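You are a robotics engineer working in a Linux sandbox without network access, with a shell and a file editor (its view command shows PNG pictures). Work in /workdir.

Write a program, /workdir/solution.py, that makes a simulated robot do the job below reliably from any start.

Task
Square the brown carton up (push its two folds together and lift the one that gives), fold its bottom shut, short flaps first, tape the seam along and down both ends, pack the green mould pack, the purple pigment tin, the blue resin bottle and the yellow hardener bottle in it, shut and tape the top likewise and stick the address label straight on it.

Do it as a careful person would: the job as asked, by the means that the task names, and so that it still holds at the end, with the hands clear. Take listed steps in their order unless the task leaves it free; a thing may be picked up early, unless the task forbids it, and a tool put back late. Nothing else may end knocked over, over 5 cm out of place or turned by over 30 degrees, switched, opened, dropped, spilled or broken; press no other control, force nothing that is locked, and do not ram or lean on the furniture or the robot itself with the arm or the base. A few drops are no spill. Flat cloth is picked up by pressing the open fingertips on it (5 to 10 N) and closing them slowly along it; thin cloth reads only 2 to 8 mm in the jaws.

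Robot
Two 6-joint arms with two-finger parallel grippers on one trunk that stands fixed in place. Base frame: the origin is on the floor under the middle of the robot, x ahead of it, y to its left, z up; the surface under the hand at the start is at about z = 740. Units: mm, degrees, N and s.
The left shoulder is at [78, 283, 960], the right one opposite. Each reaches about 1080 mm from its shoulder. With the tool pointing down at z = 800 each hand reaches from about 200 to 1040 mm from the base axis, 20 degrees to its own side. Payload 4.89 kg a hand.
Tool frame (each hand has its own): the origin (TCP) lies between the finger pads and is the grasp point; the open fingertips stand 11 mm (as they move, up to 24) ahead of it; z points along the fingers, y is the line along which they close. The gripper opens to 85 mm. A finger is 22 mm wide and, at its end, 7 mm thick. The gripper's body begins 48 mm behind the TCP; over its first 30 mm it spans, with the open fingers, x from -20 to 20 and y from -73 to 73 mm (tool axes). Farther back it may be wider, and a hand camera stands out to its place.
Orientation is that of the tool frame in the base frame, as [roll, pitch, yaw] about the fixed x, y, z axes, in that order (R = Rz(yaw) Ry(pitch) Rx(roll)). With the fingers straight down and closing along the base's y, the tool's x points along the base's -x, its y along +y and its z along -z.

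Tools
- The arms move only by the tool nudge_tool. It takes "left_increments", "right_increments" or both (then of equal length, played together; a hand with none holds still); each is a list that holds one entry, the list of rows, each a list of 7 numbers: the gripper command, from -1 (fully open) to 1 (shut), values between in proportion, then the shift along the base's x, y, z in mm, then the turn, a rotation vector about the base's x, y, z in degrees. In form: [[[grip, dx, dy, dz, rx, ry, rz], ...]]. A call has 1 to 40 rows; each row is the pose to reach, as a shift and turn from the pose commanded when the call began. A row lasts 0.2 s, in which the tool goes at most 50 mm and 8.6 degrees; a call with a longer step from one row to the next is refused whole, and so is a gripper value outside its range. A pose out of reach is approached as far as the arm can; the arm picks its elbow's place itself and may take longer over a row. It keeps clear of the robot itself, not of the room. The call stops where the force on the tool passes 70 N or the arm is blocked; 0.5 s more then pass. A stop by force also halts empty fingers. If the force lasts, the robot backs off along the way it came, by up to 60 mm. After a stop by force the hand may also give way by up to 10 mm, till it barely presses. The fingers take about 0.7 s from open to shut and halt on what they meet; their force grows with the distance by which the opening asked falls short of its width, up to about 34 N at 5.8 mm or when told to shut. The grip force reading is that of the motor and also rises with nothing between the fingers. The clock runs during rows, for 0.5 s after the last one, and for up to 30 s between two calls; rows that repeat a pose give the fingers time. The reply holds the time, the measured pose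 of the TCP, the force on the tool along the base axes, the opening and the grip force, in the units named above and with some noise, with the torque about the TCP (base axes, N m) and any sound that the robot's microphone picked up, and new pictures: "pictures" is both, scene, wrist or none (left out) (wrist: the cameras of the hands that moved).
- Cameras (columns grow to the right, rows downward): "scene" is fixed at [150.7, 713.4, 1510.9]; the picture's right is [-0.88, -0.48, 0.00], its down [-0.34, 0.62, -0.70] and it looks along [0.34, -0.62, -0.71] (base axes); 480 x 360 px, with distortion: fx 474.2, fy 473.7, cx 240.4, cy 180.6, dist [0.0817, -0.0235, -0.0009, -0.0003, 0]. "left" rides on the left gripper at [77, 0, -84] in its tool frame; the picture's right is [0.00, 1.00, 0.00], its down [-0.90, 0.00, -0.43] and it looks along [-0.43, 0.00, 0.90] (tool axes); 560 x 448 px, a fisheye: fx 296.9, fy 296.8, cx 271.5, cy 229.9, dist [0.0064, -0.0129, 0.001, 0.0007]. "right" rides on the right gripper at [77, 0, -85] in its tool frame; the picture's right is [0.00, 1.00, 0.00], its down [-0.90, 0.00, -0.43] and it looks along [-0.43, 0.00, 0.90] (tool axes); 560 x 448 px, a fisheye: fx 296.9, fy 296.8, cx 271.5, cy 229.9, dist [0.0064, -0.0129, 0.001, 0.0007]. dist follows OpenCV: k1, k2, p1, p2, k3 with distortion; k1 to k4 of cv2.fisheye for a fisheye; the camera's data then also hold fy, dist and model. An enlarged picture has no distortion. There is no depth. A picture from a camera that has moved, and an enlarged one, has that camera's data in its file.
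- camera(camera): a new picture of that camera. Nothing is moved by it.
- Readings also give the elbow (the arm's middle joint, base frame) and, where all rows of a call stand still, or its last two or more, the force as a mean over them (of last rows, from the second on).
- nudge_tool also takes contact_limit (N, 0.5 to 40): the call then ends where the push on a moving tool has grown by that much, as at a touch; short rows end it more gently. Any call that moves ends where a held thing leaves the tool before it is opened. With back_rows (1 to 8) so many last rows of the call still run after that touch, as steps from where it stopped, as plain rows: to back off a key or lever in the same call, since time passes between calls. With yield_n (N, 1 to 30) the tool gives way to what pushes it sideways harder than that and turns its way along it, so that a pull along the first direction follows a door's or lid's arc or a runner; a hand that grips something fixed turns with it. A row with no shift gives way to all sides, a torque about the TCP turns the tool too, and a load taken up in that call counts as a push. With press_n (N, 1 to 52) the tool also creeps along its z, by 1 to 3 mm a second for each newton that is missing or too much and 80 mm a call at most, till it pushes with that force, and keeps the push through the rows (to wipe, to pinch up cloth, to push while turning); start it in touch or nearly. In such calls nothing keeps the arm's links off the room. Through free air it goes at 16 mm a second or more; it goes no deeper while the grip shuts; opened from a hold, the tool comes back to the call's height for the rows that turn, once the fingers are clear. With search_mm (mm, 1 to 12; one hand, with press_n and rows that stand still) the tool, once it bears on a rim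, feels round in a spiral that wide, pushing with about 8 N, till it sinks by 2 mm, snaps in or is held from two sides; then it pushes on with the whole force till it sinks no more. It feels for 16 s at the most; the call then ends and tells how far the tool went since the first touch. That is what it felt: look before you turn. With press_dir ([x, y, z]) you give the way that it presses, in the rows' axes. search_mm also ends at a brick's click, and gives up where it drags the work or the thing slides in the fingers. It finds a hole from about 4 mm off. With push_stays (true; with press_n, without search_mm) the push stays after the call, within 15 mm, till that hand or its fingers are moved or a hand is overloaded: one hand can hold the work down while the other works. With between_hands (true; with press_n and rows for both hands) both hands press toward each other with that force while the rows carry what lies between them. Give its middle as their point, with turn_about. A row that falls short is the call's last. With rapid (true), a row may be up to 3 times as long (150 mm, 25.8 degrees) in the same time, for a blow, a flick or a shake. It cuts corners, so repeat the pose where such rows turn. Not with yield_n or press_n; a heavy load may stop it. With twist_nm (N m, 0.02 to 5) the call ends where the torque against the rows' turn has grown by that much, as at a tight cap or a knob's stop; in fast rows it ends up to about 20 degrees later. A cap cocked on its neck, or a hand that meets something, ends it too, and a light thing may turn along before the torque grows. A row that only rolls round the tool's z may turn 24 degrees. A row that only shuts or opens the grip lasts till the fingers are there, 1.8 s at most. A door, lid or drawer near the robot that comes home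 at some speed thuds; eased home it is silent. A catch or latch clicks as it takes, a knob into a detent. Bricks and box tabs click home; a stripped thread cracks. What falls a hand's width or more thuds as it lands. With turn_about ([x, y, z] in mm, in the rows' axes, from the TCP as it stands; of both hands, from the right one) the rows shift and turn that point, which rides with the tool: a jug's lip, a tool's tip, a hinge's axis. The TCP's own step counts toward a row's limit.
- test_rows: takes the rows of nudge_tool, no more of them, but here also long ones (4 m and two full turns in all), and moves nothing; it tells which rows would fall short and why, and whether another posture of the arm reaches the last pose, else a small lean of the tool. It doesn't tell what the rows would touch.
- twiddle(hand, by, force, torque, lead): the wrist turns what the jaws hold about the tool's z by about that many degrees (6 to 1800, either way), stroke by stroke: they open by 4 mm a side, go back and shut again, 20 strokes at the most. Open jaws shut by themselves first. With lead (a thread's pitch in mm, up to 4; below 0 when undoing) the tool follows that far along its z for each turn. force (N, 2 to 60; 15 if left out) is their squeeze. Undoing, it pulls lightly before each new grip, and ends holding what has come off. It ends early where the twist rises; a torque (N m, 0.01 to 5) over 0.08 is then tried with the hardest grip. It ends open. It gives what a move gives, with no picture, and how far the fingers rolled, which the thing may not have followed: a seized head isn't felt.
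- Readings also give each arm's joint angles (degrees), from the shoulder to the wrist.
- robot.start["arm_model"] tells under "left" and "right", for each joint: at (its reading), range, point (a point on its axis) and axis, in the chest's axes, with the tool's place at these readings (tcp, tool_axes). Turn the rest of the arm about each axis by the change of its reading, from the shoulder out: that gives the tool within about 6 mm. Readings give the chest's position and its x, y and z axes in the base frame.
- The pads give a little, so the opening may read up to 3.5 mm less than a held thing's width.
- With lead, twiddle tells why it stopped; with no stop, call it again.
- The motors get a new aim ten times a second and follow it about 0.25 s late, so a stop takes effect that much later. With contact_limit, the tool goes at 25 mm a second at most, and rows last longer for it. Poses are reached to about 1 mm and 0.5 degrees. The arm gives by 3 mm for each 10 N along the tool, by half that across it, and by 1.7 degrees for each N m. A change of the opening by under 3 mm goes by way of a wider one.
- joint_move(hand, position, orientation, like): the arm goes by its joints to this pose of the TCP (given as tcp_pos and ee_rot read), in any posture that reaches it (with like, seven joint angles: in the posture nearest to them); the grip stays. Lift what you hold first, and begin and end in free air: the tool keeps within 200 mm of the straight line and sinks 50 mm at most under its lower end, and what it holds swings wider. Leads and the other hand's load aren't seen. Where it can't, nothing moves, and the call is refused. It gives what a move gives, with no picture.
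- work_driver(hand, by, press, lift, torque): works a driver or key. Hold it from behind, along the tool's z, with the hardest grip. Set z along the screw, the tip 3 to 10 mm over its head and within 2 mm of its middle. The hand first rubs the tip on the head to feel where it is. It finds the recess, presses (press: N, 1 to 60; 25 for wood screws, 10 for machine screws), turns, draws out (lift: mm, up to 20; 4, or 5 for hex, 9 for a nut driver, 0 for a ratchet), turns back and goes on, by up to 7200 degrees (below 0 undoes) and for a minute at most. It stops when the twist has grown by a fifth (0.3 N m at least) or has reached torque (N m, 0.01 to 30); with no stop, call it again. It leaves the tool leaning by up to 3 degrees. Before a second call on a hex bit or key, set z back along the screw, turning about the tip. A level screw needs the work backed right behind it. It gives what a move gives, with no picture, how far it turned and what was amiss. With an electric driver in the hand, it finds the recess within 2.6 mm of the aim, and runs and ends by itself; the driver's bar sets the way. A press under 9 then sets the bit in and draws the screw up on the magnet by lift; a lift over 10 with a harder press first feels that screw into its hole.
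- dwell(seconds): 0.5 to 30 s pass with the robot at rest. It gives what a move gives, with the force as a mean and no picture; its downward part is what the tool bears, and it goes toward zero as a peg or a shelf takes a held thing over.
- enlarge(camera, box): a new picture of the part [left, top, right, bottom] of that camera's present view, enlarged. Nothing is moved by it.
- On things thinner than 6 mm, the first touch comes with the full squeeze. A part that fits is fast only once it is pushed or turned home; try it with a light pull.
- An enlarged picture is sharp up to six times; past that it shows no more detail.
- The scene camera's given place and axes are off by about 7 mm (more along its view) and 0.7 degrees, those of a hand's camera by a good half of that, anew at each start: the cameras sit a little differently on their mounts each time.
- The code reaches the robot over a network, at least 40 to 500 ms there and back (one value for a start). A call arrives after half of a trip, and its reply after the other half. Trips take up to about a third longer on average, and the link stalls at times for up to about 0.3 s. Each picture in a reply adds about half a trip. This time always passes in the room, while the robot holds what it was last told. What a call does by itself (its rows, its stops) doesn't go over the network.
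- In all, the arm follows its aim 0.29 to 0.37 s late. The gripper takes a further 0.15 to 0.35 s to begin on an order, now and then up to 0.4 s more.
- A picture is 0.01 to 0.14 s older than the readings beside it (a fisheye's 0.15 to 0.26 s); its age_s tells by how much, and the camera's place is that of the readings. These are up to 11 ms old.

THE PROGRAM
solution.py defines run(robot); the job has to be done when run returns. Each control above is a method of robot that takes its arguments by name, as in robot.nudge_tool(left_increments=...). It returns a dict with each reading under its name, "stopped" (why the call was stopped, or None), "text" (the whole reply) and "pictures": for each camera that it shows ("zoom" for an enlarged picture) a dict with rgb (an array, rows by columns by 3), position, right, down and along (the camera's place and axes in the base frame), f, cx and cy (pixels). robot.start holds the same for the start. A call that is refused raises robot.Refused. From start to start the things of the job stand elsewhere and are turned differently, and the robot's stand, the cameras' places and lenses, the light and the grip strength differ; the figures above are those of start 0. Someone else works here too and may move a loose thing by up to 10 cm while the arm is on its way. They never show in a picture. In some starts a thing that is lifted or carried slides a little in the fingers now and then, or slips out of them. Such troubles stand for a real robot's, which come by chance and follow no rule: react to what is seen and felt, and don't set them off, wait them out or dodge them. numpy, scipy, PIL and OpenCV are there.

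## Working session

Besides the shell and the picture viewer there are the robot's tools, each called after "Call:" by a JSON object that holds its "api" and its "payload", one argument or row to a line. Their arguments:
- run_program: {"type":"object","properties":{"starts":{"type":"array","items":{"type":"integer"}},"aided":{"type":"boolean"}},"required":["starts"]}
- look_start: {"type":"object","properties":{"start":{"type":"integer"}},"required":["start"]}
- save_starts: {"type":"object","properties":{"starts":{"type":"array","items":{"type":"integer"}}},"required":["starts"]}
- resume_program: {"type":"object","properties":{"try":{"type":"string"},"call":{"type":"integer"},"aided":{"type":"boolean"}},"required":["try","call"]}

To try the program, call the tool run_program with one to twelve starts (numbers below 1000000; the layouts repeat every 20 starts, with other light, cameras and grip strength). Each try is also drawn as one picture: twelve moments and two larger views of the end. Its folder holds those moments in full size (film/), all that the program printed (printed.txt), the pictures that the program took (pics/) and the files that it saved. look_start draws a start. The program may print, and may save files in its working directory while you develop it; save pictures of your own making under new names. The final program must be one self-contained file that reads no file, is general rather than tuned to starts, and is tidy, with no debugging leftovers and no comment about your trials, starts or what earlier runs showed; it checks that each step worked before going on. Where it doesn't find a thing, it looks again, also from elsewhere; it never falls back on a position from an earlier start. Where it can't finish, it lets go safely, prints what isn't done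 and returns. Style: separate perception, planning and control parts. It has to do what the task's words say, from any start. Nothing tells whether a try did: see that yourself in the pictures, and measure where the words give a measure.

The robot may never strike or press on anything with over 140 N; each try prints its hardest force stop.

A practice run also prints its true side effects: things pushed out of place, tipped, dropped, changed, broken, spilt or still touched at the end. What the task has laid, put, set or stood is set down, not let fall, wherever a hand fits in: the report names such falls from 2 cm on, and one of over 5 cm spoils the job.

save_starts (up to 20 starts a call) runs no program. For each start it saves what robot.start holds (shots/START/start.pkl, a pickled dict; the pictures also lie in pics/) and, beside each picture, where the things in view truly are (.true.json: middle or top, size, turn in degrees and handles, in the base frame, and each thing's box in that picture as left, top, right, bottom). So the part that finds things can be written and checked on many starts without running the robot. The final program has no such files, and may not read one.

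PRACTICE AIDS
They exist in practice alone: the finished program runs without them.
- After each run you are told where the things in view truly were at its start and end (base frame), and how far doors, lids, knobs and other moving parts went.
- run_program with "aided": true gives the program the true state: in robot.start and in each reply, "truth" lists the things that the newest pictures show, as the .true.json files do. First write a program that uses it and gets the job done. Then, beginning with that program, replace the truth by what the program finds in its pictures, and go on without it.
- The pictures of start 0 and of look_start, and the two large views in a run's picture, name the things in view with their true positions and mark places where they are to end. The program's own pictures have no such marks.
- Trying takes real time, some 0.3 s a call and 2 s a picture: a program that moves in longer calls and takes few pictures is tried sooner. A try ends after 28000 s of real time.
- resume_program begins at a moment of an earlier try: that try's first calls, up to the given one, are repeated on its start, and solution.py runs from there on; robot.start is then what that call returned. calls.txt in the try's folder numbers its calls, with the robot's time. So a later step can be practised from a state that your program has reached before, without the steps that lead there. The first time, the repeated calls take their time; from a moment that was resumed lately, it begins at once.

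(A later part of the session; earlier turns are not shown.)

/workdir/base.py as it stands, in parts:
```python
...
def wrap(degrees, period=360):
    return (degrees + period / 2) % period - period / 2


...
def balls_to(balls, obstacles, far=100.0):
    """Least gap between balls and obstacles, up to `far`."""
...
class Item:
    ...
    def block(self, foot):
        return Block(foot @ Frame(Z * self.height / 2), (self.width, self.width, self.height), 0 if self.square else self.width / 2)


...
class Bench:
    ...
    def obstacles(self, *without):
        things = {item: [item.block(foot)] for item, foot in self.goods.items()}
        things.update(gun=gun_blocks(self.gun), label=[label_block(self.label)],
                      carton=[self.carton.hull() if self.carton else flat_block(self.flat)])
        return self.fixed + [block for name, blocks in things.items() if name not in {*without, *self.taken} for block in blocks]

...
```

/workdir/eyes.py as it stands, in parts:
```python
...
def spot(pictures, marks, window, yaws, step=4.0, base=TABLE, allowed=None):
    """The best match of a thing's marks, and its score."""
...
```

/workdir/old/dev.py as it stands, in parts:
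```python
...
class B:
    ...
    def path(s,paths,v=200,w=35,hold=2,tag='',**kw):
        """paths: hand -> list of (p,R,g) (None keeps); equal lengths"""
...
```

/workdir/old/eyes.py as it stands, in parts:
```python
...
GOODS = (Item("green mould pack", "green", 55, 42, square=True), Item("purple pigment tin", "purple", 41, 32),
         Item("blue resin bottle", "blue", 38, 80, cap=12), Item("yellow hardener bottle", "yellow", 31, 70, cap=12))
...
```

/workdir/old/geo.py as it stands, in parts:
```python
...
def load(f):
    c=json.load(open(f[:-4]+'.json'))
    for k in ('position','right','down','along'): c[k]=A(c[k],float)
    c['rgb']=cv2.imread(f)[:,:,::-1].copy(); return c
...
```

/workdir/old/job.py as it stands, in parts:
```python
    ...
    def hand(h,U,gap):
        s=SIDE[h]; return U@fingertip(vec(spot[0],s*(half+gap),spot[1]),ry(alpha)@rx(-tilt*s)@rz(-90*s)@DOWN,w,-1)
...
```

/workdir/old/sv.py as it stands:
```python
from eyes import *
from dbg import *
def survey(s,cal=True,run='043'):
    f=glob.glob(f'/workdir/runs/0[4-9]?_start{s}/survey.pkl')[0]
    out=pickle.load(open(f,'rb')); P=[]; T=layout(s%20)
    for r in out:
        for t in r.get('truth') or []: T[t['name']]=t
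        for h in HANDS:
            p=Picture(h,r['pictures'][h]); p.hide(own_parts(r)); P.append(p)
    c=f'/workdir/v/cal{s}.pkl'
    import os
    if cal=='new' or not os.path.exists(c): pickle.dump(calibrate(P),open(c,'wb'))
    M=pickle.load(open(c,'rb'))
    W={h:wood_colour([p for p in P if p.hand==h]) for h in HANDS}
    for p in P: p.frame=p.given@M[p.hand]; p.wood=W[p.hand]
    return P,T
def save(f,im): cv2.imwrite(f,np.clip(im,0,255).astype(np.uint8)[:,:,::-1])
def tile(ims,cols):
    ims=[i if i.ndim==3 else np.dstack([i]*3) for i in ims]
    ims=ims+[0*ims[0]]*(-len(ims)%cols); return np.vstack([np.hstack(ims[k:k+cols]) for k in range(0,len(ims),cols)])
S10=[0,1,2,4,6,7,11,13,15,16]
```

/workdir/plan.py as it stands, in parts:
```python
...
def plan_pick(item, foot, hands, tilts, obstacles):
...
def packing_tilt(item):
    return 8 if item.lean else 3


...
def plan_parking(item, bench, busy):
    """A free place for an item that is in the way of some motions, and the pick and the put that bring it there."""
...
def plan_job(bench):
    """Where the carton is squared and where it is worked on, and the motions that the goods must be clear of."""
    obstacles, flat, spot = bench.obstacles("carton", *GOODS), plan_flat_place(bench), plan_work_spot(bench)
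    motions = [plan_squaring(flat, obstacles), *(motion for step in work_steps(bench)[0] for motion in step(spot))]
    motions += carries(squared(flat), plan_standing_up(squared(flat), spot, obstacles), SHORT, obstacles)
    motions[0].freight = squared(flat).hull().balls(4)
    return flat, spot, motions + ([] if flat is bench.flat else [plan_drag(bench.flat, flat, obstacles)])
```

```bash
cd /workdir && sed -n '/^class Arms/,$p' core.py; cat solution.py tb.py sv.py
```

```text
class Arms:
    """Keeps track of what both hands were told and moves them."""

    def __init__(self, robot):
        self.robot, self.reply = robot, robot.start
        self.aim = {hand: self.pose(hand) for hand in HANDS}
        self.opening = {hand: 85.0 for hand in HANDS}
        self.load = {hand: None for hand in HANDS}

    def pose(self, hand):
        angles = self.reply[hand + "_ee_rot"]
        return Frame(self.reply[hand + "_tcp_pos"], Rotation.from_euler("xyz", angles, degrees=True).as_matrix())

    def force(self, hand):
        return np.array(self.reply[hand + "_ft_force"], float)

    def torque(self, hand):
        return np.array(self.reply[hand + "_ft_torque"], float)

    def width(self, hand):
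        return self.reply[hand + "_opening"]

    def clearance(self, paths, blocks, openings=None, step=60.0):
        """Least room along paths of one or both hands; a hand without a path stands still."""
        dense = densify(paths, step, step / 4)
        openings = {**self.opening, **(openings or {})}
        sweeps = {hand: Sweep(hand, dense.get(hand, [self.aim[hand]]), openings[hand], self.load[hand]) for hand in HANDS}
        room = min(min(sweeps[hand].ease(), sweeps[hand].gap(blocks)) for hand in paths)
        return min(room, ball_gap(sweeps["left"].balls, sweeps["right"].balls))

    def follow(self, paths, speed=200.0, spin=38.0, hold=0, openings=None, **options):
        """Goes through waypoints. Returns why the robot stopped early, or None."""
        self.opening.update(openings or {})
        rows = densify({hand: [self.aim[hand], *path] for hand, path in paths.items()}, speed * 0.2, spin * 0.2)
        rows = {hand: path[1:] + path[-1:] * hold for hand, path in rows.items()}
        while any(rows.values()):
            part = {hand: path[:40] for hand, path in rows.items()}
            increments = {hand + "_increments": [[self.row(hand, pose) for pose in path]] for hand, path in part.items()}
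            self.reply = self.robot.nudge_tool(**increments, **options)
            stop = self.reply["stopped"] or ("out of reach" if "out of reach" in self.reply["text"] else None)
            for hand, path in part.items():
                self.aim[hand] = self.pose(hand) if stop else path[-1]
            lost = re.search(r"row (\d+) \((\w+) hand\): the held thing left", stop or "")
            if lost and self.load[lost[2]] is None:
                rows = densify({hand: [self.aim[hand], *path[int(lost[1]) - 1:]] for hand, path in rows.items()}, speed * 0.21, spin * 0.2)
                rows = {hand: path[1:] for hand, path in rows.items()}
            elif stop:
                return stop
            else:
                rows = {hand: path[40:] for hand, path in rows.items()}
        return None

    def row(self, hand, pose):
        aim = self.aim[hand]
        grip = np.clip(1 - self.opening[hand] / 42.5, -1, 1)
        return [float(v) for v in (grip, *(pose.p - aim.p), *rotvec(pose.R @ aim.R.T))]

    def move(self, paths, **options):
        """As follow, where nothing should stop the hands."""
        stop = self.follow(paths, **options)
        if stop:
            raise Failed(f"a move was stopped ({stop})")

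    def shift(self, hand, by, **options):
        return self.follow({hand: [self.aim[hand] + by]}, **options)

    def grip(self, hand, opening, hold=3):
        return self.follow({hand: [self.aim[hand]]}, openings={hand: opening}, hold=hold)

    def routes(self, goals):
        """Ways through free air, the plain ones first."""
        for rise, fall in ((0, 0), (60, 60), (0, 120), (120, 0), (140, 140), (0, 240), (240, 0), (240, 240)):
            for line in (lambda hand, a, b: [a.toward(b, t) for t in np.linspace(0, 1, 13)], joint_line):
                yield {hand: [self.aim[hand], *line(hand, self.aim[hand] + rise * Z, goal + fall * Z), goal]
                       for hand, goal in goals.items()}

    def travel(self, goals, blocks, openings=None):
        """Brings hands to poses through free air, round the obstacles."""
        wide = {hand: max(self.opening[hand], (openings or {}).get(hand, 0)) for hand in goals}
        ends = min(self.clearance({hand: [pose[hand]] for hand in goals}, blocks, wide) for pose in (self.aim, goals))
        wanted = min(25.0, ends - 2)
        route, room = best_of(self.routes(goals), lambda route: self.clearance(route, blocks, wide), wanted)
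        if room < min(wanted, 8.0):
            raise Failed(f"no free way for the hands ({room:.0f} mm)")
        self.move({hand: path[1:] for hand, path in thin_out(route).items()}, speed=240, spin=42, openings=openings)


def thin_out(paths, step=47.0, angle=8.3):
    """Resamples paths evenly, one waypoint to a row."""
    count = len(next(iter(paths.values())))
    lengths = [max(max(d / step, a / angle) for d, a in (path[k].apart(path[k + 1]) for path in paths.values()))
               for k in range(count - 1)]
    marks = np.concatenate([[0], np.cumsum(np.maximum(lengths, 1e-6))])
    places = np.interp(np.linspace(0, marks[-1], int(marks[-1]) + 2), marks, np.arange(count)).clip(0, count - 1 - 1e-9)
    return {hand: [path[int(s)].toward(path[int(s) + 1], s % 1) for s in places] for hand, path in paths.items()}


EYE = Frame((77, 0, -85), np.array([[0, 1, 0], [-0.903, 0, -0.43], [-0.43, 0, 0.903]]).T)
EYE.R = turn(rotvec(EYE.R))


def viewpoint(eye, target, facing, above=8):
    """Tool pose that puts the hand's camera at `eye` with the target a little above the picture's middle.

    `facing` is the heading from the camera toward the fingers."""
    along = unit(np.asarray(target, float) - eye)
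    right = unit(np.cross(level(np.float64(facing)) + Z * dot(level(np.float64(facing)), along), along))
    R = np.column_stack([right, np.cross(along, right), along]) @ rx(-above)
    return Frame(eye, R) @ EYE.inverse()
import sys; sys.path.insert(0,'/workdir')
from dbg import *
def run(robot):
    a=Arms(robot); ceiling=[Block(Frame((800,0,740)),(700,2000,540))]
    m=lambda e,t,f:((e[0],-e[1],e[2]),(t[0],-t[1]),-f)
    A=[((330,270,1230),(520,200),0),((560,420,1220),(600,130),-70),((760,300,1230),(560,180),-130),((620,400,1180),(620,250),-20),((470,50,1160),(470,50),-20),((420,330,1160),(760,220),10)]
    ST=[(A[0],m(*A[0])),(A[1],m(*A[1])),(A[2],m(*A[2])),(A[3],m(*A[4])),(A[4],m(*A[3])),(A[5],m(*A[5]))]
    out=[robot.start]
    a.move({h:[Frame((*a.aim[h].p[:2],1130),a.aim[h].R)] for h in HANDS})
    for st in ST:
        a.travel({h:viewpoint(vec(*e),vec(*t,740),f) for h,(e,t,f) in zip(HANDS,st)},ceiling)
        a.follow({h:[a.aim[h]] for h in HANDS},hold=1,pictures='wrist'); out.append(a.reply)
    pickle.dump(out,open('survey.pkl','wb'))
from plan import *
import glob,json,time,pickle
np.set_printoptions(precision=1,suppress=True,linewidth=170)
def layout(s):
    T={}
    for f in glob.glob(f'/workdir/shots/{s%20}/pics/*.true.json'):
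        for t in json.load(open(f))['things']: T[t['name']]=t
    for f in glob.glob(f'/workdir/runs/043_start{s%20}/survey.pkl'):
        for r in pickle.load(open(f,'rb')):
            for t in r.get('truth') or []: T[t['name']]=t
    return T
def true_bench(s):
    T=layout(s); i=T['brown carton inside']; F=on_table(*i['top'][:2],i['yaw']+90)@Frame((45,-62,0))
    g=T['red tape gun']; gun=Frame(g['centre'],rz(g['yaw'])); l=T['address label']; label=on_table(*l['centre'][:2],l['yaw']+90)
    goods={it:on_table(*T[it.name]['centre'][:2],T[it.name]['yaw']) for it in GOODS}
    fixed=feeder_blocks(label); pts=[b.corners() for b in fixed+gun_blocks(gun)+[flat_block(F)]+[it.block(f) for it,f in goods.items()]]
    T.setdefault('carton leaflet',dict(centre=[800,150,873],yaw=-90,size=[420,193,265]))
    for n,t in T.items():
        if 'leaflet' in n:
            f=on_table(*t['centre'][:2],wrap(t['yaw']+90,180))@Frame((-103,0,0)); fixed+=leaflet_blocks(f); pts.append(f@[(0,210,0),(0,-210,0)])
        elif len(t.get('size',()))==3 and not any(w in n for w in ('brown','label','gun','pack','tin','bottle')):
            fixed.append(Block(Frame(t['centre'],rz(t['yaw'])),t['size'],min(t['size'][:2])/2*('base' not in n))); pts.append(fixed[-1].corners())
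    return Bench(fixed,ConvexHull(np.vstack(pts)[:,:2]).equations,F,gun,label,goods)
def why(m,ob):
    o=[]
    for h,s in m.sweeps.items():
        body=s.links(3)[:,:sum(LINK_BALLS[3:])+5]; lim=np.minimum(s.q-JOINT_LOW,JOINT_HIGH-s.q); k=np.unravel_index(lim.argmin(),lim.shape)
        o.append('%s lim%.0f(j%d@%d/%d) self%.0f fore%.0f trunk%.0f table%.0f'%(h[0],5*lim.min(),k[1],k[0],len(lim),2*(ball_gap(s.links(0,3),s.links(6))-24),ball_gap(s.links(4,5),s.links(8))-10,s.gap([TRUNK]),(body[...,2]-body[...,3]).min()-750))
    if len(m.sweeps)==2: o.append('mutual%.0f'%ball_gap(*[s.balls for s in m.sweeps.values()]))
    d=[b.distance(m.balls[:,:3])-m.balls[:,3] for b in ob]; k=int(np.argmin([x.min() for x in d]))
    o.append('ob %.0f %s ball %s'%(d[k].min(),(2*ob[k].half).round() if hasattr(ob[k],'half') else 'clutter',m.balls[d[k].argmin()].round()))
    return ' | '.join(o)
from eyes import *
from tb import layout,true_bench,glob,pickle,time
def save(f,im): cv2.imwrite(f,np.clip(im,0,255).astype(np.uint8)[:,:,::-1])
def tile(ims,cols):
    ims=[i if i.ndim==3 else np.dstack([i]*3) for i in ims]
    ims=ims+[0*ims[0]]*(-len(ims)%cols); return np.vstack([np.hstack(ims[k:k+cols]) for k in range(0,len(ims),cols)])
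S10=[0,1,2,4,6,7,11,13,15,16]
```

```bash
cd /workdir && cat old/job.py; cat /tmp/q.py; cat /tmp/q3.py
```

```text
from dbg import *
import itertools
def square(a,F,blocks,dwell=0):
    w=40; y=F.R[:,1]; dz={h:0 for h in HANDS}
    L=lambda yy,z,t=8: fingertip(F@(0,yy,z+dz['left']),F.R@rx(-t)@rz(-90)@DOWN,w,-1)
    R=lambda yy,z: fingertip(F@(0,yy,z+dz['right']),F.R@rx(8)@rz(-90)@DOWN,w,1)
    a.travel({'left':L(104,100),'right':R(-234,100)},blocks,{'left':w,'right':w})
    a.move({'left':[L(104,10)],'right':[R(-234,10)]})
    for h in HANDS:
        a.shift(h,-25*Z,contact_limit=3,speed=15); dz[h]=a.pose(h).p[2]-R(0,-dz['right']).p[2]-22*sin(8); a.shift(h,2*Z)
    print('dz',dz)
    a.move({'left':[L(104,3.6),L(96,3.6),L(84,3.6)],'right':[R(-234,8),R(-226,8),R(-214,8)]},speed=25,hold=1); show(a,'sq')
    l=[];r=[]
    for th,sq in((8,11),(14,10),(20,7),(30,3),(40,1),(50,0),(60,0),(70,0),(80,0),(90,0),(99,0),(107,0)):
        s=110*(1-cos(min(th,90))); t=np.interp(th,[55,107],[8,42]); z=.6+22*sin(t)+np.interp(th,[60,100],[0,4])
        l.append(L(96-s-sq+np.interp(th,[60,90],[0,2])-(z-4)*cos(max(th,70))/sin(max(th,70))*(th>65),z,t)); r.append(R(-95-s-132*cos(th)+sq,4+np.interp(th,[30,70,90,107],[134,132,130,129])*sin(th)))
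    a.move({'left':l[:4],'right':r[:4]},speed=40); a.move({'left':l[4:],'right':r[4:]},speed=70,spin=20); show(a,'107'); angles(a.robot.camera(camera='scene'))
    arc=lambda th,rr,lead=0:R(-95-s-rr*cos(th)+lead,4+rr*sin(th))
    a.move({'right':[arc(110,128,1)]})
    p=a.aim['left']; a.move({'left':[p+y*15+Z*10,p+y*60+Z*70,Frame(p.p+y*130+Z*220,L(0,0,25).R)]}); show(a,'left off',['right'])
    a.move({'right':[arc(116,129,4),arc(123,130,8),arc(129,131,10)]},speed=50); show(a,'129',['right'])
    print(a.follow({'right':[arc(142,131,10)]},speed=25,contact_limit=8)); show(a,'over',['right'])
    a.shift('right',0*Z,hold=dwell); show(a,'over',['right'])
    angles(a.robot.camera(camera='scene'))
    print(a.follow({'right':[arc(125,131,8),arc(115,132,6),arc(105,133,4),arc(95,135,2),arc(88,150),arc(88,180)]},speed=70))
def carry_paths(U0,U1,half,alpha,tilt,lift,size,spot=(0,0),w=60):
    """U: carton frame, y = squeeze axis toward the left hand"""
    def hand(h,U,gap):
        s=SIDE[h]; return U@fingertip(vec(spot[0],s*(half+gap),spot[1]),ry(alpha)@rx(-tilt*s)@rz(-90*s)@DOWN,w,-1)
    yaw=wrap(heading(U1.R[:,1])-heading(U0.R[:,1])); roll=rotvec(U0.R.T@rz(-yaw)@U1.R)[1]
    Us=[U0]
    for t in np.linspace(0,1,10):
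        R=rz(yaw*t)@U0.R@ry(roll*t); p=U0.p+(U1.p-U0.p)*t; p[2]=TABLE+np.abs(R[2])@size/2+lift; Us.append(Frame(p,R))
    Us.append(U1+5*Z)
    return dict(near={h:[hand(h,U0+90*Z,35),hand(h,U0,22)] for h in HANDS},squeeze={h:[hand(h,U0,-3.5)] for h in HANDS},
      carry={h:[hand(h,U,-3.5) for U in Us] for h in HANDS},down={h:[hand(h,U1+-1*Z,-3.5)] for h in HANDS},
      off={h:[hand(h,U1,8),hand(h,U1,22)] for h in HANDS},away={h:[hand(h,U1+120*Z,40)] for h in HANDS})
def whole(P): return {h:sum((p[h] for p in P.values()),[]) for h in HANDS}
def carry(a,P,blocks,U0,size):
    a.travel({h:p[0] for h,p in P['near'].items()},blocks+[Block(U0,size)],{h:60 for h in HANDS})
    a.move({h:p[1:] for h,p in P['near'].items()})
    a.move(P['squeeze'],speed=40,hold=2); show(a,'squeeze')
    a.move(P['carry'],speed=120,spin=28,hold=1); show(a,'carried')
    a.move(P['down'],speed=20,hold=1); show(a,'down'); angles(a.robot.camera(camera='scene'))
    a.move(P['off'],speed=60); a.move(P['away'])

def flap_pose(K,h,half,hinge,th,r,tilt,w,out=0):
    """K.y points to the left hand's flap"""
    s=SIDE[h]; R=rx(-tilt*s)@rz(-90*s)@DOWN; n=vec(0,s*cos(th),sin(th)); u=vec(0,-s*sin(th),cos(th)); base=vec(0,s*half,hinge)+n*3.5
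    if th<-tilt: return K@fingertip(base+65*u+(65-r)*R[:,2]+out*R[:,0],R,w,-1)
    return K@fingertip(base+r*u+n*(out+11*abs(n@R[:,0])),R,w)
def fold(a,K,half,hinge,last,r,tilt,w,blocks,dwell=10,look=None):
    P=lambda ths,out=0:{h:[flap_pose(K,h,half,hinge,th,r,tilt,w,out) for th in ths] for h in HANDS}
    p=P([0],20); a.travel({h:p[h][0]+50*Z for h in HANDS},blocks+[Block(K,(140,200,232) if half>80 else (200,140,232))],{h:w for h in HANDS}); a.move(p)
    for ths in ([0,15,30,45],[60,75,88],*([[100,110,120],[last]] if last>100 else [[last]])):
        a.move(P(ths),speed=50,hold=2); show(a,ths[-1]); angles(look())
    a.shift('left',0*Z,hold=dwell); show(a,'dwell')
    a.move(P(np.arange(last-15,50,-15)),speed=60); a.move({h:[a.aim[h]+110*Z+K.R[:,1]*SIDE[h]*40] for h in HANDS}); angles(look())
def close_long(a,K,blocks,look):
    box=Block(K,(200,140,232))
    R=rz(-90)@DOWN
    hold=lambda z:K@fingertip(vec(0,32,z),R,85)
    f=lambda h,th,out=0,t=50,r=45:flap_pose(K,h,65,51,th,r,t,60,out)
    a.travel({'left':hold(125),'right':f('right',0,25)+40*Z},blocks+[box],{'left':85,'right':60})
    a.move({'left':[hold(80),hold(43)],'right':[f('right',0,25),f('right',0,8)]},speed=60,hold=1); show(a,'hold'); angles(look())
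    print(a.follow({'right':[f('right',th,0,50,r) for th,r in ((0,50),(15,50),(30,50),(45,50),(60,50),(75,50),(89,50))]},speed=50,contact_limit=15)); show(a,'first'); angles(look())
    a.move({'left':[hold(135),f('left',0,25,35)+50*Z,f('left',0,15,35)]},openings={'left':60})
    print(a.follow({'left':[f('left',th,0,t,r) for th,t,r in ((0,35,50),(15,35,50),(30,35,50),(45,35,48),(60,35,46),(75,35,44),(90,35,42))]},speed=50,contact_limit=15)); 
    a.shift('left',0*Z,hold=10); show(a,'second'); angles(look())
    a.move({h:[a.aim[h]+25*Z+K.R[:,1]*SIDE[h]*10,a.aim[h]+120*Z+K.R[:,1]*SIDE[h]*60] for h in HANDS},speed=100); angles(look())
GUN_BALLS=np.vstack([Block(Frame((36.5,8,0)),(90,90,58)).balls(25),Block(Frame((-90,-18,0)),(125,22,34)).balls(),[(141,-51,z,13) for z in (-16,0,16)],[(100,-35,z,22) for z in (-8,8)]])
def with_load(F,balls): return np.column_stack([F@balls[:,:3],balls[:,3]])
def take_gun(a,G,blocks,tilt=15):
    P=G@Frame((-48,-18,0),ry(-tilt)@rz(180)@DOWN)
    a.travel({'left':Frame((450,600,1100),DOWN)},blocks)
    a.travel({'right':P+100*Z},blocks,{'right':60}); a.move({'right':[P]}); a.grip('right',0,5); show(a,'gun',['right'])
    tip=G@(141,-18,-29)
    a.move({'right':[Frame(tip+G.R@ry(t)@G.R.T@(P.p-tip),P.R) for t in (10,20,30,40)]+[P+200*Z+30*X]},speed=80,hold=3); show(a,'lift',['right'])
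    r=note(a.robot.camera(camera='right')); t=TR['red tape gun']; print(t['tilt'],t['yaw'],a.pose('right').inverse()@t['centre'],a.pose('right').inverse()@t['handles'][0])
ROLLER=vec(141.5,-51,0)
GRIP=Frame((-58.3,-18,-5.8),ry(-34)@rz(180)@DOWN)
def gun_at(K,x,z,tau,grip=GRIP,y=0):
    Q=rz(270)@ry(90)@rz(tau); return K@Frame(vec(x,y,z)-Q@ROLLER,Q)@grip
WEIGHT=vec(0,0,-4.0); KAPPA=4.3e-5
def grip_from_truth(a):
    note(a.robot.camera(camera='right')); t=TR['red tape gun']; I=a.pose('right').inverse()
    c,h=I@t['centre'],I@t['handles'][0]; d=c-h; ang=np.degrees(np.arctan2(d[2],d[0]))
    R=ry(-ang)@rz(180)@DOWN; p=vec(-90.5,-18,0)-R@vec(h[0],0,h[2]); print('grip',ang,p); return Frame(p,R)
class Taper:
    def __init__(s,a,K,grip): s.a,s.K,s.grip=a,K,grip; s.off=np.zeros(3)
    def give(s,P,f):
        G=P@s.grip.inverse(); r=G@ROLLER-P.p; z=P.R[:,2]; F=f+WEIGHT
        return .15*F+.15*(F@z)*z+KAPPA*np.cross(np.cross(r,f)+np.cross(G@(36.5,8,0)-P.p,WEIGHT),r)
    def pose(s,x,z,tau,phi,N):
        """roller centre at x,z; phi: normal's angle, 0 up, 90 far"""
        P=gun_at(s.K,x,z,tau,s.grip)+s.off; n=s.K.R@vec(sin(phi),0,cos(phi)); return P+-s.give(P,N*n)
    def roll(s,way,speed=30,learn=True,tag=''):
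        s.a.move({'right':[s.pose(*w) for w in way]},speed=speed,spin=20,hold=3)
        x,z,tau,phi,N=way[-1]; n=s.K.R@vec(sin(phi),0,cos(phi)); got=(s.a.force('right')-WEIGHT)@n; P=s.a.aim['right']
        c=(s.give(P,n)-s.give(P,0*n))@n
        if learn: s.off=s.off+n*(got-N)*c
        rc=s.K.inverse()@(s.a.pose('right')@s.grip.inverse()@ROLLER)
        print(tag,way[-1],'got %.1f'%got,'F',s.a.force('right')-WEIGHT,'T',np.array2string(s.a.torque('right'),precision=2),'o',s.a.width('right'),'off',s.off,'roller',rc,'c %.2f'%c)
        return got
def splay(a,K,blocks,last=110,look=None):
    def P(h,ph,r=48,out=0):
        s=SIDE[h]; R=rx(-15*s)@rz(-90*s)@DOWN; u=vec(0,s*sin(ph),cos(ph)); m=vec(0,-s*cos(ph),sin(ph))
        return K@fingertip(vec(0,s*65,51)+r*u+m*(out+11*abs(m@R[:,0])),R,60)
    p={h:P(h,0,48,12) for h in HANDS}
    print(a.clearance({h:[p[h]] for h in HANDS},blocks,{h:60 for h in HANDS}))
    a.travel({h:p[h]+50*Z for h in HANDS},blocks+[Block(K,(200,140,232))],{h:60 for h in HANDS}); a.move({h:[p[h]] for h in HANDS})
    for phs in ([0,15,30,45],[60,75,90],[100,last]):
        print(a.follow({h:[P(h,ph) for ph in phs] for h in HANDS},speed=50,hold=2)); show(a,phs[-1]); angles(look())
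    a.move({h:[P(h,ph) for ph in (90,75,60)]+[P(h,50,48,10),P(h,50,48,10)+80*Z] for h in HANDS},speed=80); angles(look())

def carton_blocks(K,short=0,long=0):
    B=[]
    for k in range(4):
        half,width,hinge,th=((95,130,47,short),(65,190,51,long))[k%2]; F=K@Frame(R=rz(90*k))
        B+=[Block(F@Frame((half+1.75,0,(hinge-53)/2)),(3.5,width+7,hinge+53)),Block(F@Frame((half,0,hinge),ry(-th))@Frame((1.75,0,32.5)),(3.5,width,65))]
    return B
def pack(a,K,blocks,P,height,width,depth,spot,lean,look):
    """P: frame at the thing's foot"""
    w=width+16; rel=fingertip(vec(0,0,height-depth+3),rx(8 if lean else 3)@rz(-90)@DOWN,width)
    box=Block(K+30*Z,(200,260,170)); CB=carton_blocks(K,0,-56)
    opts=[P@Frame(R=rz(y))@rel for y in range(0,360,90 if width>50 else 15)]
    g,sc=best_of(opts,lambda g:a.clearance({'right':[g+120*Z,g]},blocks+CB,{'right':w})-abs(joints_for('right',g.p,g.R)[5])*.02); print('pick',sc)
    a.travel({'right':g+120*Z},blocks+[box],{'right':w}); a.move({'right':[g]}); a.grip('right',0,3); show(a,'grip',['right'])
    a.load['right']=with_load(rel.inverse(),Block(Frame((0,0,height/2)),(width,width,height)).balls())
    a.shift('right',130*Z,hold=2); show(a,'lift',['right'])
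    edge=vec(-np.sign(lean)*width/2,0,0)
    at=lambda z,dx=0:K@Frame(vec(spot[0]+dx,spot[1],-46+z)+edge,ry(-lean))@Frame(-edge)@rel
    way=[at(185,-spot[0]*.5),at(60,-spot[0]*.2),at(8)]
    print('room',a.clearance({'right':way+[at(0)]},CB,{'right':width+10},20))
    a.travel({'right':way[0]},blocks+[box]); a.move({'right':way[1:]},speed=120,hold=2); show(a,'in',['right'])
    print(a.shift('right',-16*Z,contact_limit=3,speed=15)); show(a,'down',['right']); print('z',a.pose('right').p-at(0).p)
    a.load['right']=None; a.grip('right',width+10,2); p=a.aim['right']
    a.move({'right':[p+p.R[:,2]*-(depth+8),way[0]]}); r=note(a.robot.camera(camera='right')); angles(r)
def tape(a,K,G,B,look):
    box=Block(K,(200,140,232)); low=Block(K+-32*Z,(200,140,168)); W,H=98.5,53
    take_gun(a,G,B+[box]); grip=grip_from_truth(a); a.load['right']=with_load(grip.inverse(),GUN_BALLS)
    t=Taper(a,K,grip)
    a.travel({'right':t.pose(140,60,-5,90,0)},B+[box])
    hold=lambda x,z,w,p=-10:K@fingertip(vec(x,0,z),ry(p)@DOWN,w)
    a.travel({'left':hold(-55,130,85)},B+[box],{'left':85})
    a.move({'left':[hold(-55,85,85)]},speed=60); show(a,'hold',['left'])
    for z,w in ((78,70),(68,56),(58,44)): a.move({'left':[hold(-55,z,w)]},speed=60,openings={'left':w})
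    a.move({'left':[hold(-55,49,44)]},speed=30,hold=2); show(a,'hold',['left']); angles(look(0))
    a.move({'right':[t.pose(125,0,-5,90,0)]})
    t.roll([(W+12,0,-5,90,4)],speed=15); t.roll([(W+12,25,-5,90,4.5)])
    arc=lambda sx,phis,tau,N:[(sx*W+12*sin(p),H+12*cos(p),tau,p,N) for p in phis]
    t.roll([(W+12,H-6,-5,90,4.5)]+arc(1,(90,60,30,0),-5,4)+[(88,H+12,-5,0,6)],speed=20)
    t.roll([(40,H+12,10,0,8)])
    a.move({'left':[hold(-55,70,44),hold(-70,120,44),hold(-70,120,44)+250*Y+150*Z]})
    t.roll([(0,H+12,25,0,7)]); t.roll([(-40,H+12,42,0,6)]); t.roll([(-80,H+12,58,0,5)])
    a.travel({'left':hold(60,80,44,0)},B+[low]); a.move({'left':[hold(60,48,44,0)]},speed=30,hold=2); show(a,'hold',['left'])
    t.roll([(-92,H+12,58,0,4.5)],learn=False)
    t.roll([(-104,H+12,58,0,0),(-112,58,58,0,0),(-116,46,58,0,0),(-116,31,58,0,0),(-W-12,31,58,-90,3)],speed=20)
    t.roll([(-W-12,12,58,-90,4.5)]); t.roll([(-W-12,-3,58,-90,4.5)])
    for tau in (44,38,32):
        t.roll([(-W-12,-3,tau,-90,3)],learn=False)
        if a.reply.get('heard'): print('heard',tau,a.reply['heard']); break
    t.roll([(-W-40,-3,tau+5,-90,0)],learn=False); look(-90)
    a.move({'left':[a.aim['left']+60*Z]}); a.travel({'left':Frame((450,600,1100),DOWN)},B+[low])
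    P=G@Frame((-48,-18,0),ry(-15)@rz(180)@DOWN)
    a.travel({'right':P+150*Z},B+[low]); flat=G@grip; tip=G@(141,-18,-29)
    tilt=lambda t:Frame(tip,G.R@ry(t)@G.R.T)@(flat+-tip)
    a.move({'right':[tilt(22)+20*Z]},speed=100); a.move({'right':[Frame(tilt(t).p,P.R)+2*Z for t in (22,15,8,1)]},speed=50,hold=1); show(a,'back',['right'])
    a.load['right']=None; a.grip('right',60); a.shift('right',100*Z)
import sys; sys.path.insert(0,'/workdir')
from tb import *
for s in map(int,sys.argv[1:]):
    b=true_bench(s); t=time.time()
    fl,spot,M=plan_job(b); t1=time.time()
    d=(fl.p-b.flat.p)[:2],round(wrap(fl.yaw-b.flat.yaw)); o=[]
    for it in GOODS:
        gap=min(balls_to(m.balls,[it.block(b.goods[it])]) for m in M); pk=plan_pick(it,b.goods[it],('right','left'),(packing_tilt(it),),b.obstacles('carton',it)).margin
        if gap<10 or pk<8:
            try: p,pl=plan_parking(it,b,M); o.append('%s(%.0f#%d,%.0f)->%s %s%.0f'%(it.colour,gap,np.argmin([balls_to(m.balls,[it.block(b.goods[it])]) for m in M]),pk,pl.p[:2].round(),p.hand[0],p.margin)); b.goods[it]=pl
            except Failed as e: o.append(it.colour+' FAIL')
    print(s,'drag',d,'spot',spot.p[:2],'%.0f'%spot.yaw,'n',len(M),'min %.0f'%min(m.margin for m in M),'%.0fs+%.0fs'%(t1-t,time.time()-t1),o,flush=True)
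import sys; sys.path.insert(0,'/workdir')
from sv import *
for s in map(int,sys.argv[1:]):
    t=time.time(); R=pickle.load(open(f'/workdir/runs/043_start{s}/survey.pkl','rb')); c=Cameras(); P=c.learn(R); b,miss=find_bench(P); tb=true_bench(s)
    if miss: print(s,miss); continue
    print(s,'%.0fs'%(time.time()-t),len(b.fixed),'flat',(tb.flat.inverse()@b.flat.p)[:2],'%.1f'%wrap(b.flat.yaw-tb.flat.yaw),'gun',b.gun.p-tb.gun.p,'%.1f'%wrap(b.gun.yaw-tb.gun.yaw),'label',(b.label.p-tb.label.p)[:2],[round(norm(b.goods[i].p-tb.goods[i].p),1) for i in GOODS],flush=True)
    cl=b.fixed[0]; im=np.exp(cl.view.logs)*vec(120,100,75)*1.2; im[(cl.free<0.5)&(ndimage.maximum_filter(cl.free,3)>0)]=(0,0,255)
    inside=(cl.view.grid[...,:2]@b.table[:,:2].T+b.table[:,2]).max(-1); im[np.abs(inside)<1.5]=(0,255,0); save(f'/tmp/cl{s}.png',im[::-1,::-1])
    cl.view.results={}; del cl.view.logs; b.goods={i.name:f for i,f in b.goods.items()}; pickle.dump(b,open(f'/workdir/v/bench{s}.pkl','wb'))
```

```bash
cd /workdir && cat > /tmp/q4.py <<'EOF'
import sys; sys.path.insert(0,'/workdir')
from sv import *
from tb import *
def real_bench(s):
    b=pickle.load(open(f'/workdir/v/bench{s}.pkl','rb')); b.goods={it:b.goods[it.name] for it in GOODS}; return b
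if __name__=='__main__':
  for s in map(int,sys.argv[1:]):
    b=real_bench(s); t=time.time()
    try: fl,spot,M=plan_job(b)
    except Failed as e: print(s,e); continue
    t1=time.time()
    d=(fl.p-b.flat.p)[:2],round(wrap(fl.yaw-b.flat.yaw)); o=[]
    for it in GOODS:
        gap=min(balls_to(m.balls,[it.block(b.goods[it])]) for m in M); pk=plan_pick(it,b.goods[it],('right','left'),(packing_tilt(it),),b.obstacles('carton',it)).margin
        if gap<10 or pk<8:
            try: p,pl=plan_parking(it,b,M); o.append('%s(%.0f#%d,%.0f)->%s %s%.0f'%(it.colour,gap,np.argmin([balls_to(m.balls,[it.block(b.goods[it])]) for m in M]),pk,pl.p[:2].round(),p.hand[0],p.margin)); b.goods[it]=pl
            except Failed as e: o.append(it.colour+' FAIL')
    print(s,'drag',d,'spot',spot.p[:2],'%.0f'%spot.yaw,'n',len(M),'min %.0f'%min(m.margin for m in M),'%.0fs+%.0fs'%(t1-t,time.time()-t1),o,flush=True)
EOF
export OMP_NUM_THREADS=1; (timeout 550 python3 /tmp/q4.py 0 1 2 4 6 > /tmp/a.txt 2>&1 &  timeout 550 python3 /tmp/q4.py 7 11 13 15 16 > /tmp/b.txt 2>&1; wait); cat /tmp/a.txt /tmp/b.txt
```

```text
0 drag (array([-30.,   0.]), 0) spot [465.  55.] 0 n 12 min 17 131s+6s ['purple(-7#11,21)->[ 526. -180.] r14', 'blue(-7#0,24)->[ 380. -200.] r24', 'yellow(-15#4,28)->[ 610. -223.] r28']
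1 drag (array([  0., -30.]), 0) spot [515.  55.] 0 n 12 min 21 1s+4s ['green(-23#0,26)->[636. -52.] r29', 'blue(-17#0,24)->[ 397. -259.] r24']
2 drag (array([0., 0.]), 0) spot [515.  55.] 0 n 12 min 21 3s+2s ['green(4#9,34)->[409. 259.] r29', 'yellow(-28#0,45)->[714. 135.] r26']
4 drag (array([0., 0.]), 0) spot [440.  30.] 0 n 12 min 10 24s+8s ['green(-14#0,42)->[ 490. -290.] r25', 'blue(8#5,2)->[ 389. -289.] r15', 'yellow(42#0,2)->[ 571. -632.] r16']
6 drag (array([15., 15.]), 0) spot [490.  30.] 0 n 13 min 18 18s+3s ['green(10#9,-5)->[275.  88.] r6', 'blue(-22#5,45)->[595. 268.] r45']
7 drag (array([0., 0.]), 0) spot [440.  30.] 0 n 11 min 19 20s+2s ['green(-9#0,11)->[ 571. -288.] r21']
11 drag (array([0., 0.]), 0) spot [565.  30.] 0 n 11 min 20 1s+4s ['green(-4#0,35)->[ 681. -216.] r27', 'purple(-18#10,45)->[870. -70.] r45', 'blue(-4#0,35)->[ 775. -211.] r24']
13 drag (array([-45.,   0.]), 0) spot [515. 155.] 15 n 12 min 17 61s+6s ['green(-8#11,38)->[446. -92.] r35', 'purple(2#0,30)->[596. -66.] r24', 'blue(-0#11,23)->[367. -56.] r23', 'yellow(6#11,45)->[ 669. -294.] r45']
15 drag (array([-30.,  30.]), 24) spot [515.  30.] 0 n 13 min 17 31s+2s ['green(27#5,4)->[ 462. -179.] r25']
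16 drag (array([0., 0.]), 0) spot [565.  30.] 0 n 11 min 20 1s+2s ['green(5#0,32)->[ 785. -113.] r19']
```

```bash
cd /workdir && cat m.py; ls shots/3 shots/3/pics runs/043_start0 runs/042_start3 ; cat dbg.py; python3 m.py v/t.png 3 1 /tmp/cl0.png /tmp/cl1.png /tmp/cl2.png /tmp/cl4.png /tmp/cl6.png /tmp/cl7.png
```

```text
import sys
from PIL import Image, ImageDraw
# usage: m.py out cols scale files...
out,cols,sc=sys.argv[1],int(sys.argv[2]),float(sys.argv[3])
ims=[(f,Image.open(f).convert('RGB')) for f in sys.argv[4:]]
ims=[(f,i.resize((int(i.width*sc),int(i.height*sc)),Image.LANCZOS)) for f,i in ims]
w=max(i.width for f,i in ims);h=max(i.height for f,i in ims)
W=Image.new('RGB',(w*cols,h*((len(ims)+cols-1)//cols)))
d=ImageDraw.Draw(W)
for k,(f,i) in enumerate(ims):
    W.paste(i,(w*(k%cols),h*(k//cols))); d.text((w*(k%cols)+3,h*(k//cols)+3),f.split('/')[-1],fill=(255,255,0))
W.save(out)
runs/042_start3:
calls.txt
film
film.png
pics
printed.txt
solution.py

runs/043_start0:
calls.txt
film
film.png
pics
printed.txt
solution.py
survey.pkl

shots/3:
pics
start.pkl

shots/3/pics:
000_left.json
000_left.png
000_left.true.json
000_right.json
000_right.png
000_right.true.json
000_scene.json
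000_scene.png
000_scene.true.json
from core import *
import time,pickle,json,glob
np.set_printoptions(precision=1,suppress=True,linewidth=170)
def show(a,tag,hs=HANDS):
    for h in hs:
        p=a.pose(h); print('%s t%.0f %s p%s e%s F%s T%s o%.1f'%(tag,a.reply['clock'],h[0],p.p.round(),p.p-a.aim[h].p,a.force(h),np.array2string(a.torque(h),precision=2),a.width(h)))
TR={}
def note(r):
    for t in r.get('truth') or []: TR[t['name']]=t
    return r
def angles(r):
    note(r); o=[]
    for t in r.get('truth') or []:
        if t['name']=='brown carton': o.append('C%s y%.0f t%.0f'%(np.array(t['centre']),t['yaw'],t['tilt']))
        elif 'brown carton' in t['name'] and 'now' in t: o.append('%s=%.0f'%(''.join(w[:2] for w in t['name'].split()[2:]),t['now']))
    print('   ',' '.join(sorted(o)))
def zoom(robot,P,half,k):
    d=np.array(P,float)-k['position']; x,y,z=d@k['right'],d@k['down'],d@k['along']; u=k['cx']+k['f']*x/z; v=k['cy']+k['f']*y/z
    return note(robot.enlarge(camera='scene',box=[int(max(0,u-half)),int(max(0,v-half)),int(min(480,u+half)),int(min(360,v+half))]))
def layout(s):
    T={}
    for f in glob.glob(f'/workdir/shots/{s}/pics/*.true.json'):
        for t in json.load(open(f))['things']: T[t['name']]=t
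    return T
def scenecam(s): return pickle.load(open(f'/workdir/shots/{s}/start.pkl','rb'))['pictures']['scene']
def blocks_of(T):
    B={}
    for n,t in T.items():
        if 'size' in t and len(t['size'])==3 and 'brown' not in n:
            f=Frame(t['centre'],rz(t['yaw']))
            if t['size'][2]>250:
                if f.R[0,1]<0: f=f@Frame(R=rz(180))
                B[n]=Block(f@Frame((0,0,0),rx(-36)),(420,20,330))
            else: B[n]=Block(f,t['size'])
    return B
def resume(robot):
    a=Arms(robot); a.reply=robot.dwell(seconds=.7); a.aim={h:a.pose(h) for h in HANDS}
    for h in HANDS: a.opening[h]=0. if a.reply[h+'_grasp_force']>8 else min(85.,round(a.width(h)))
    return a
```

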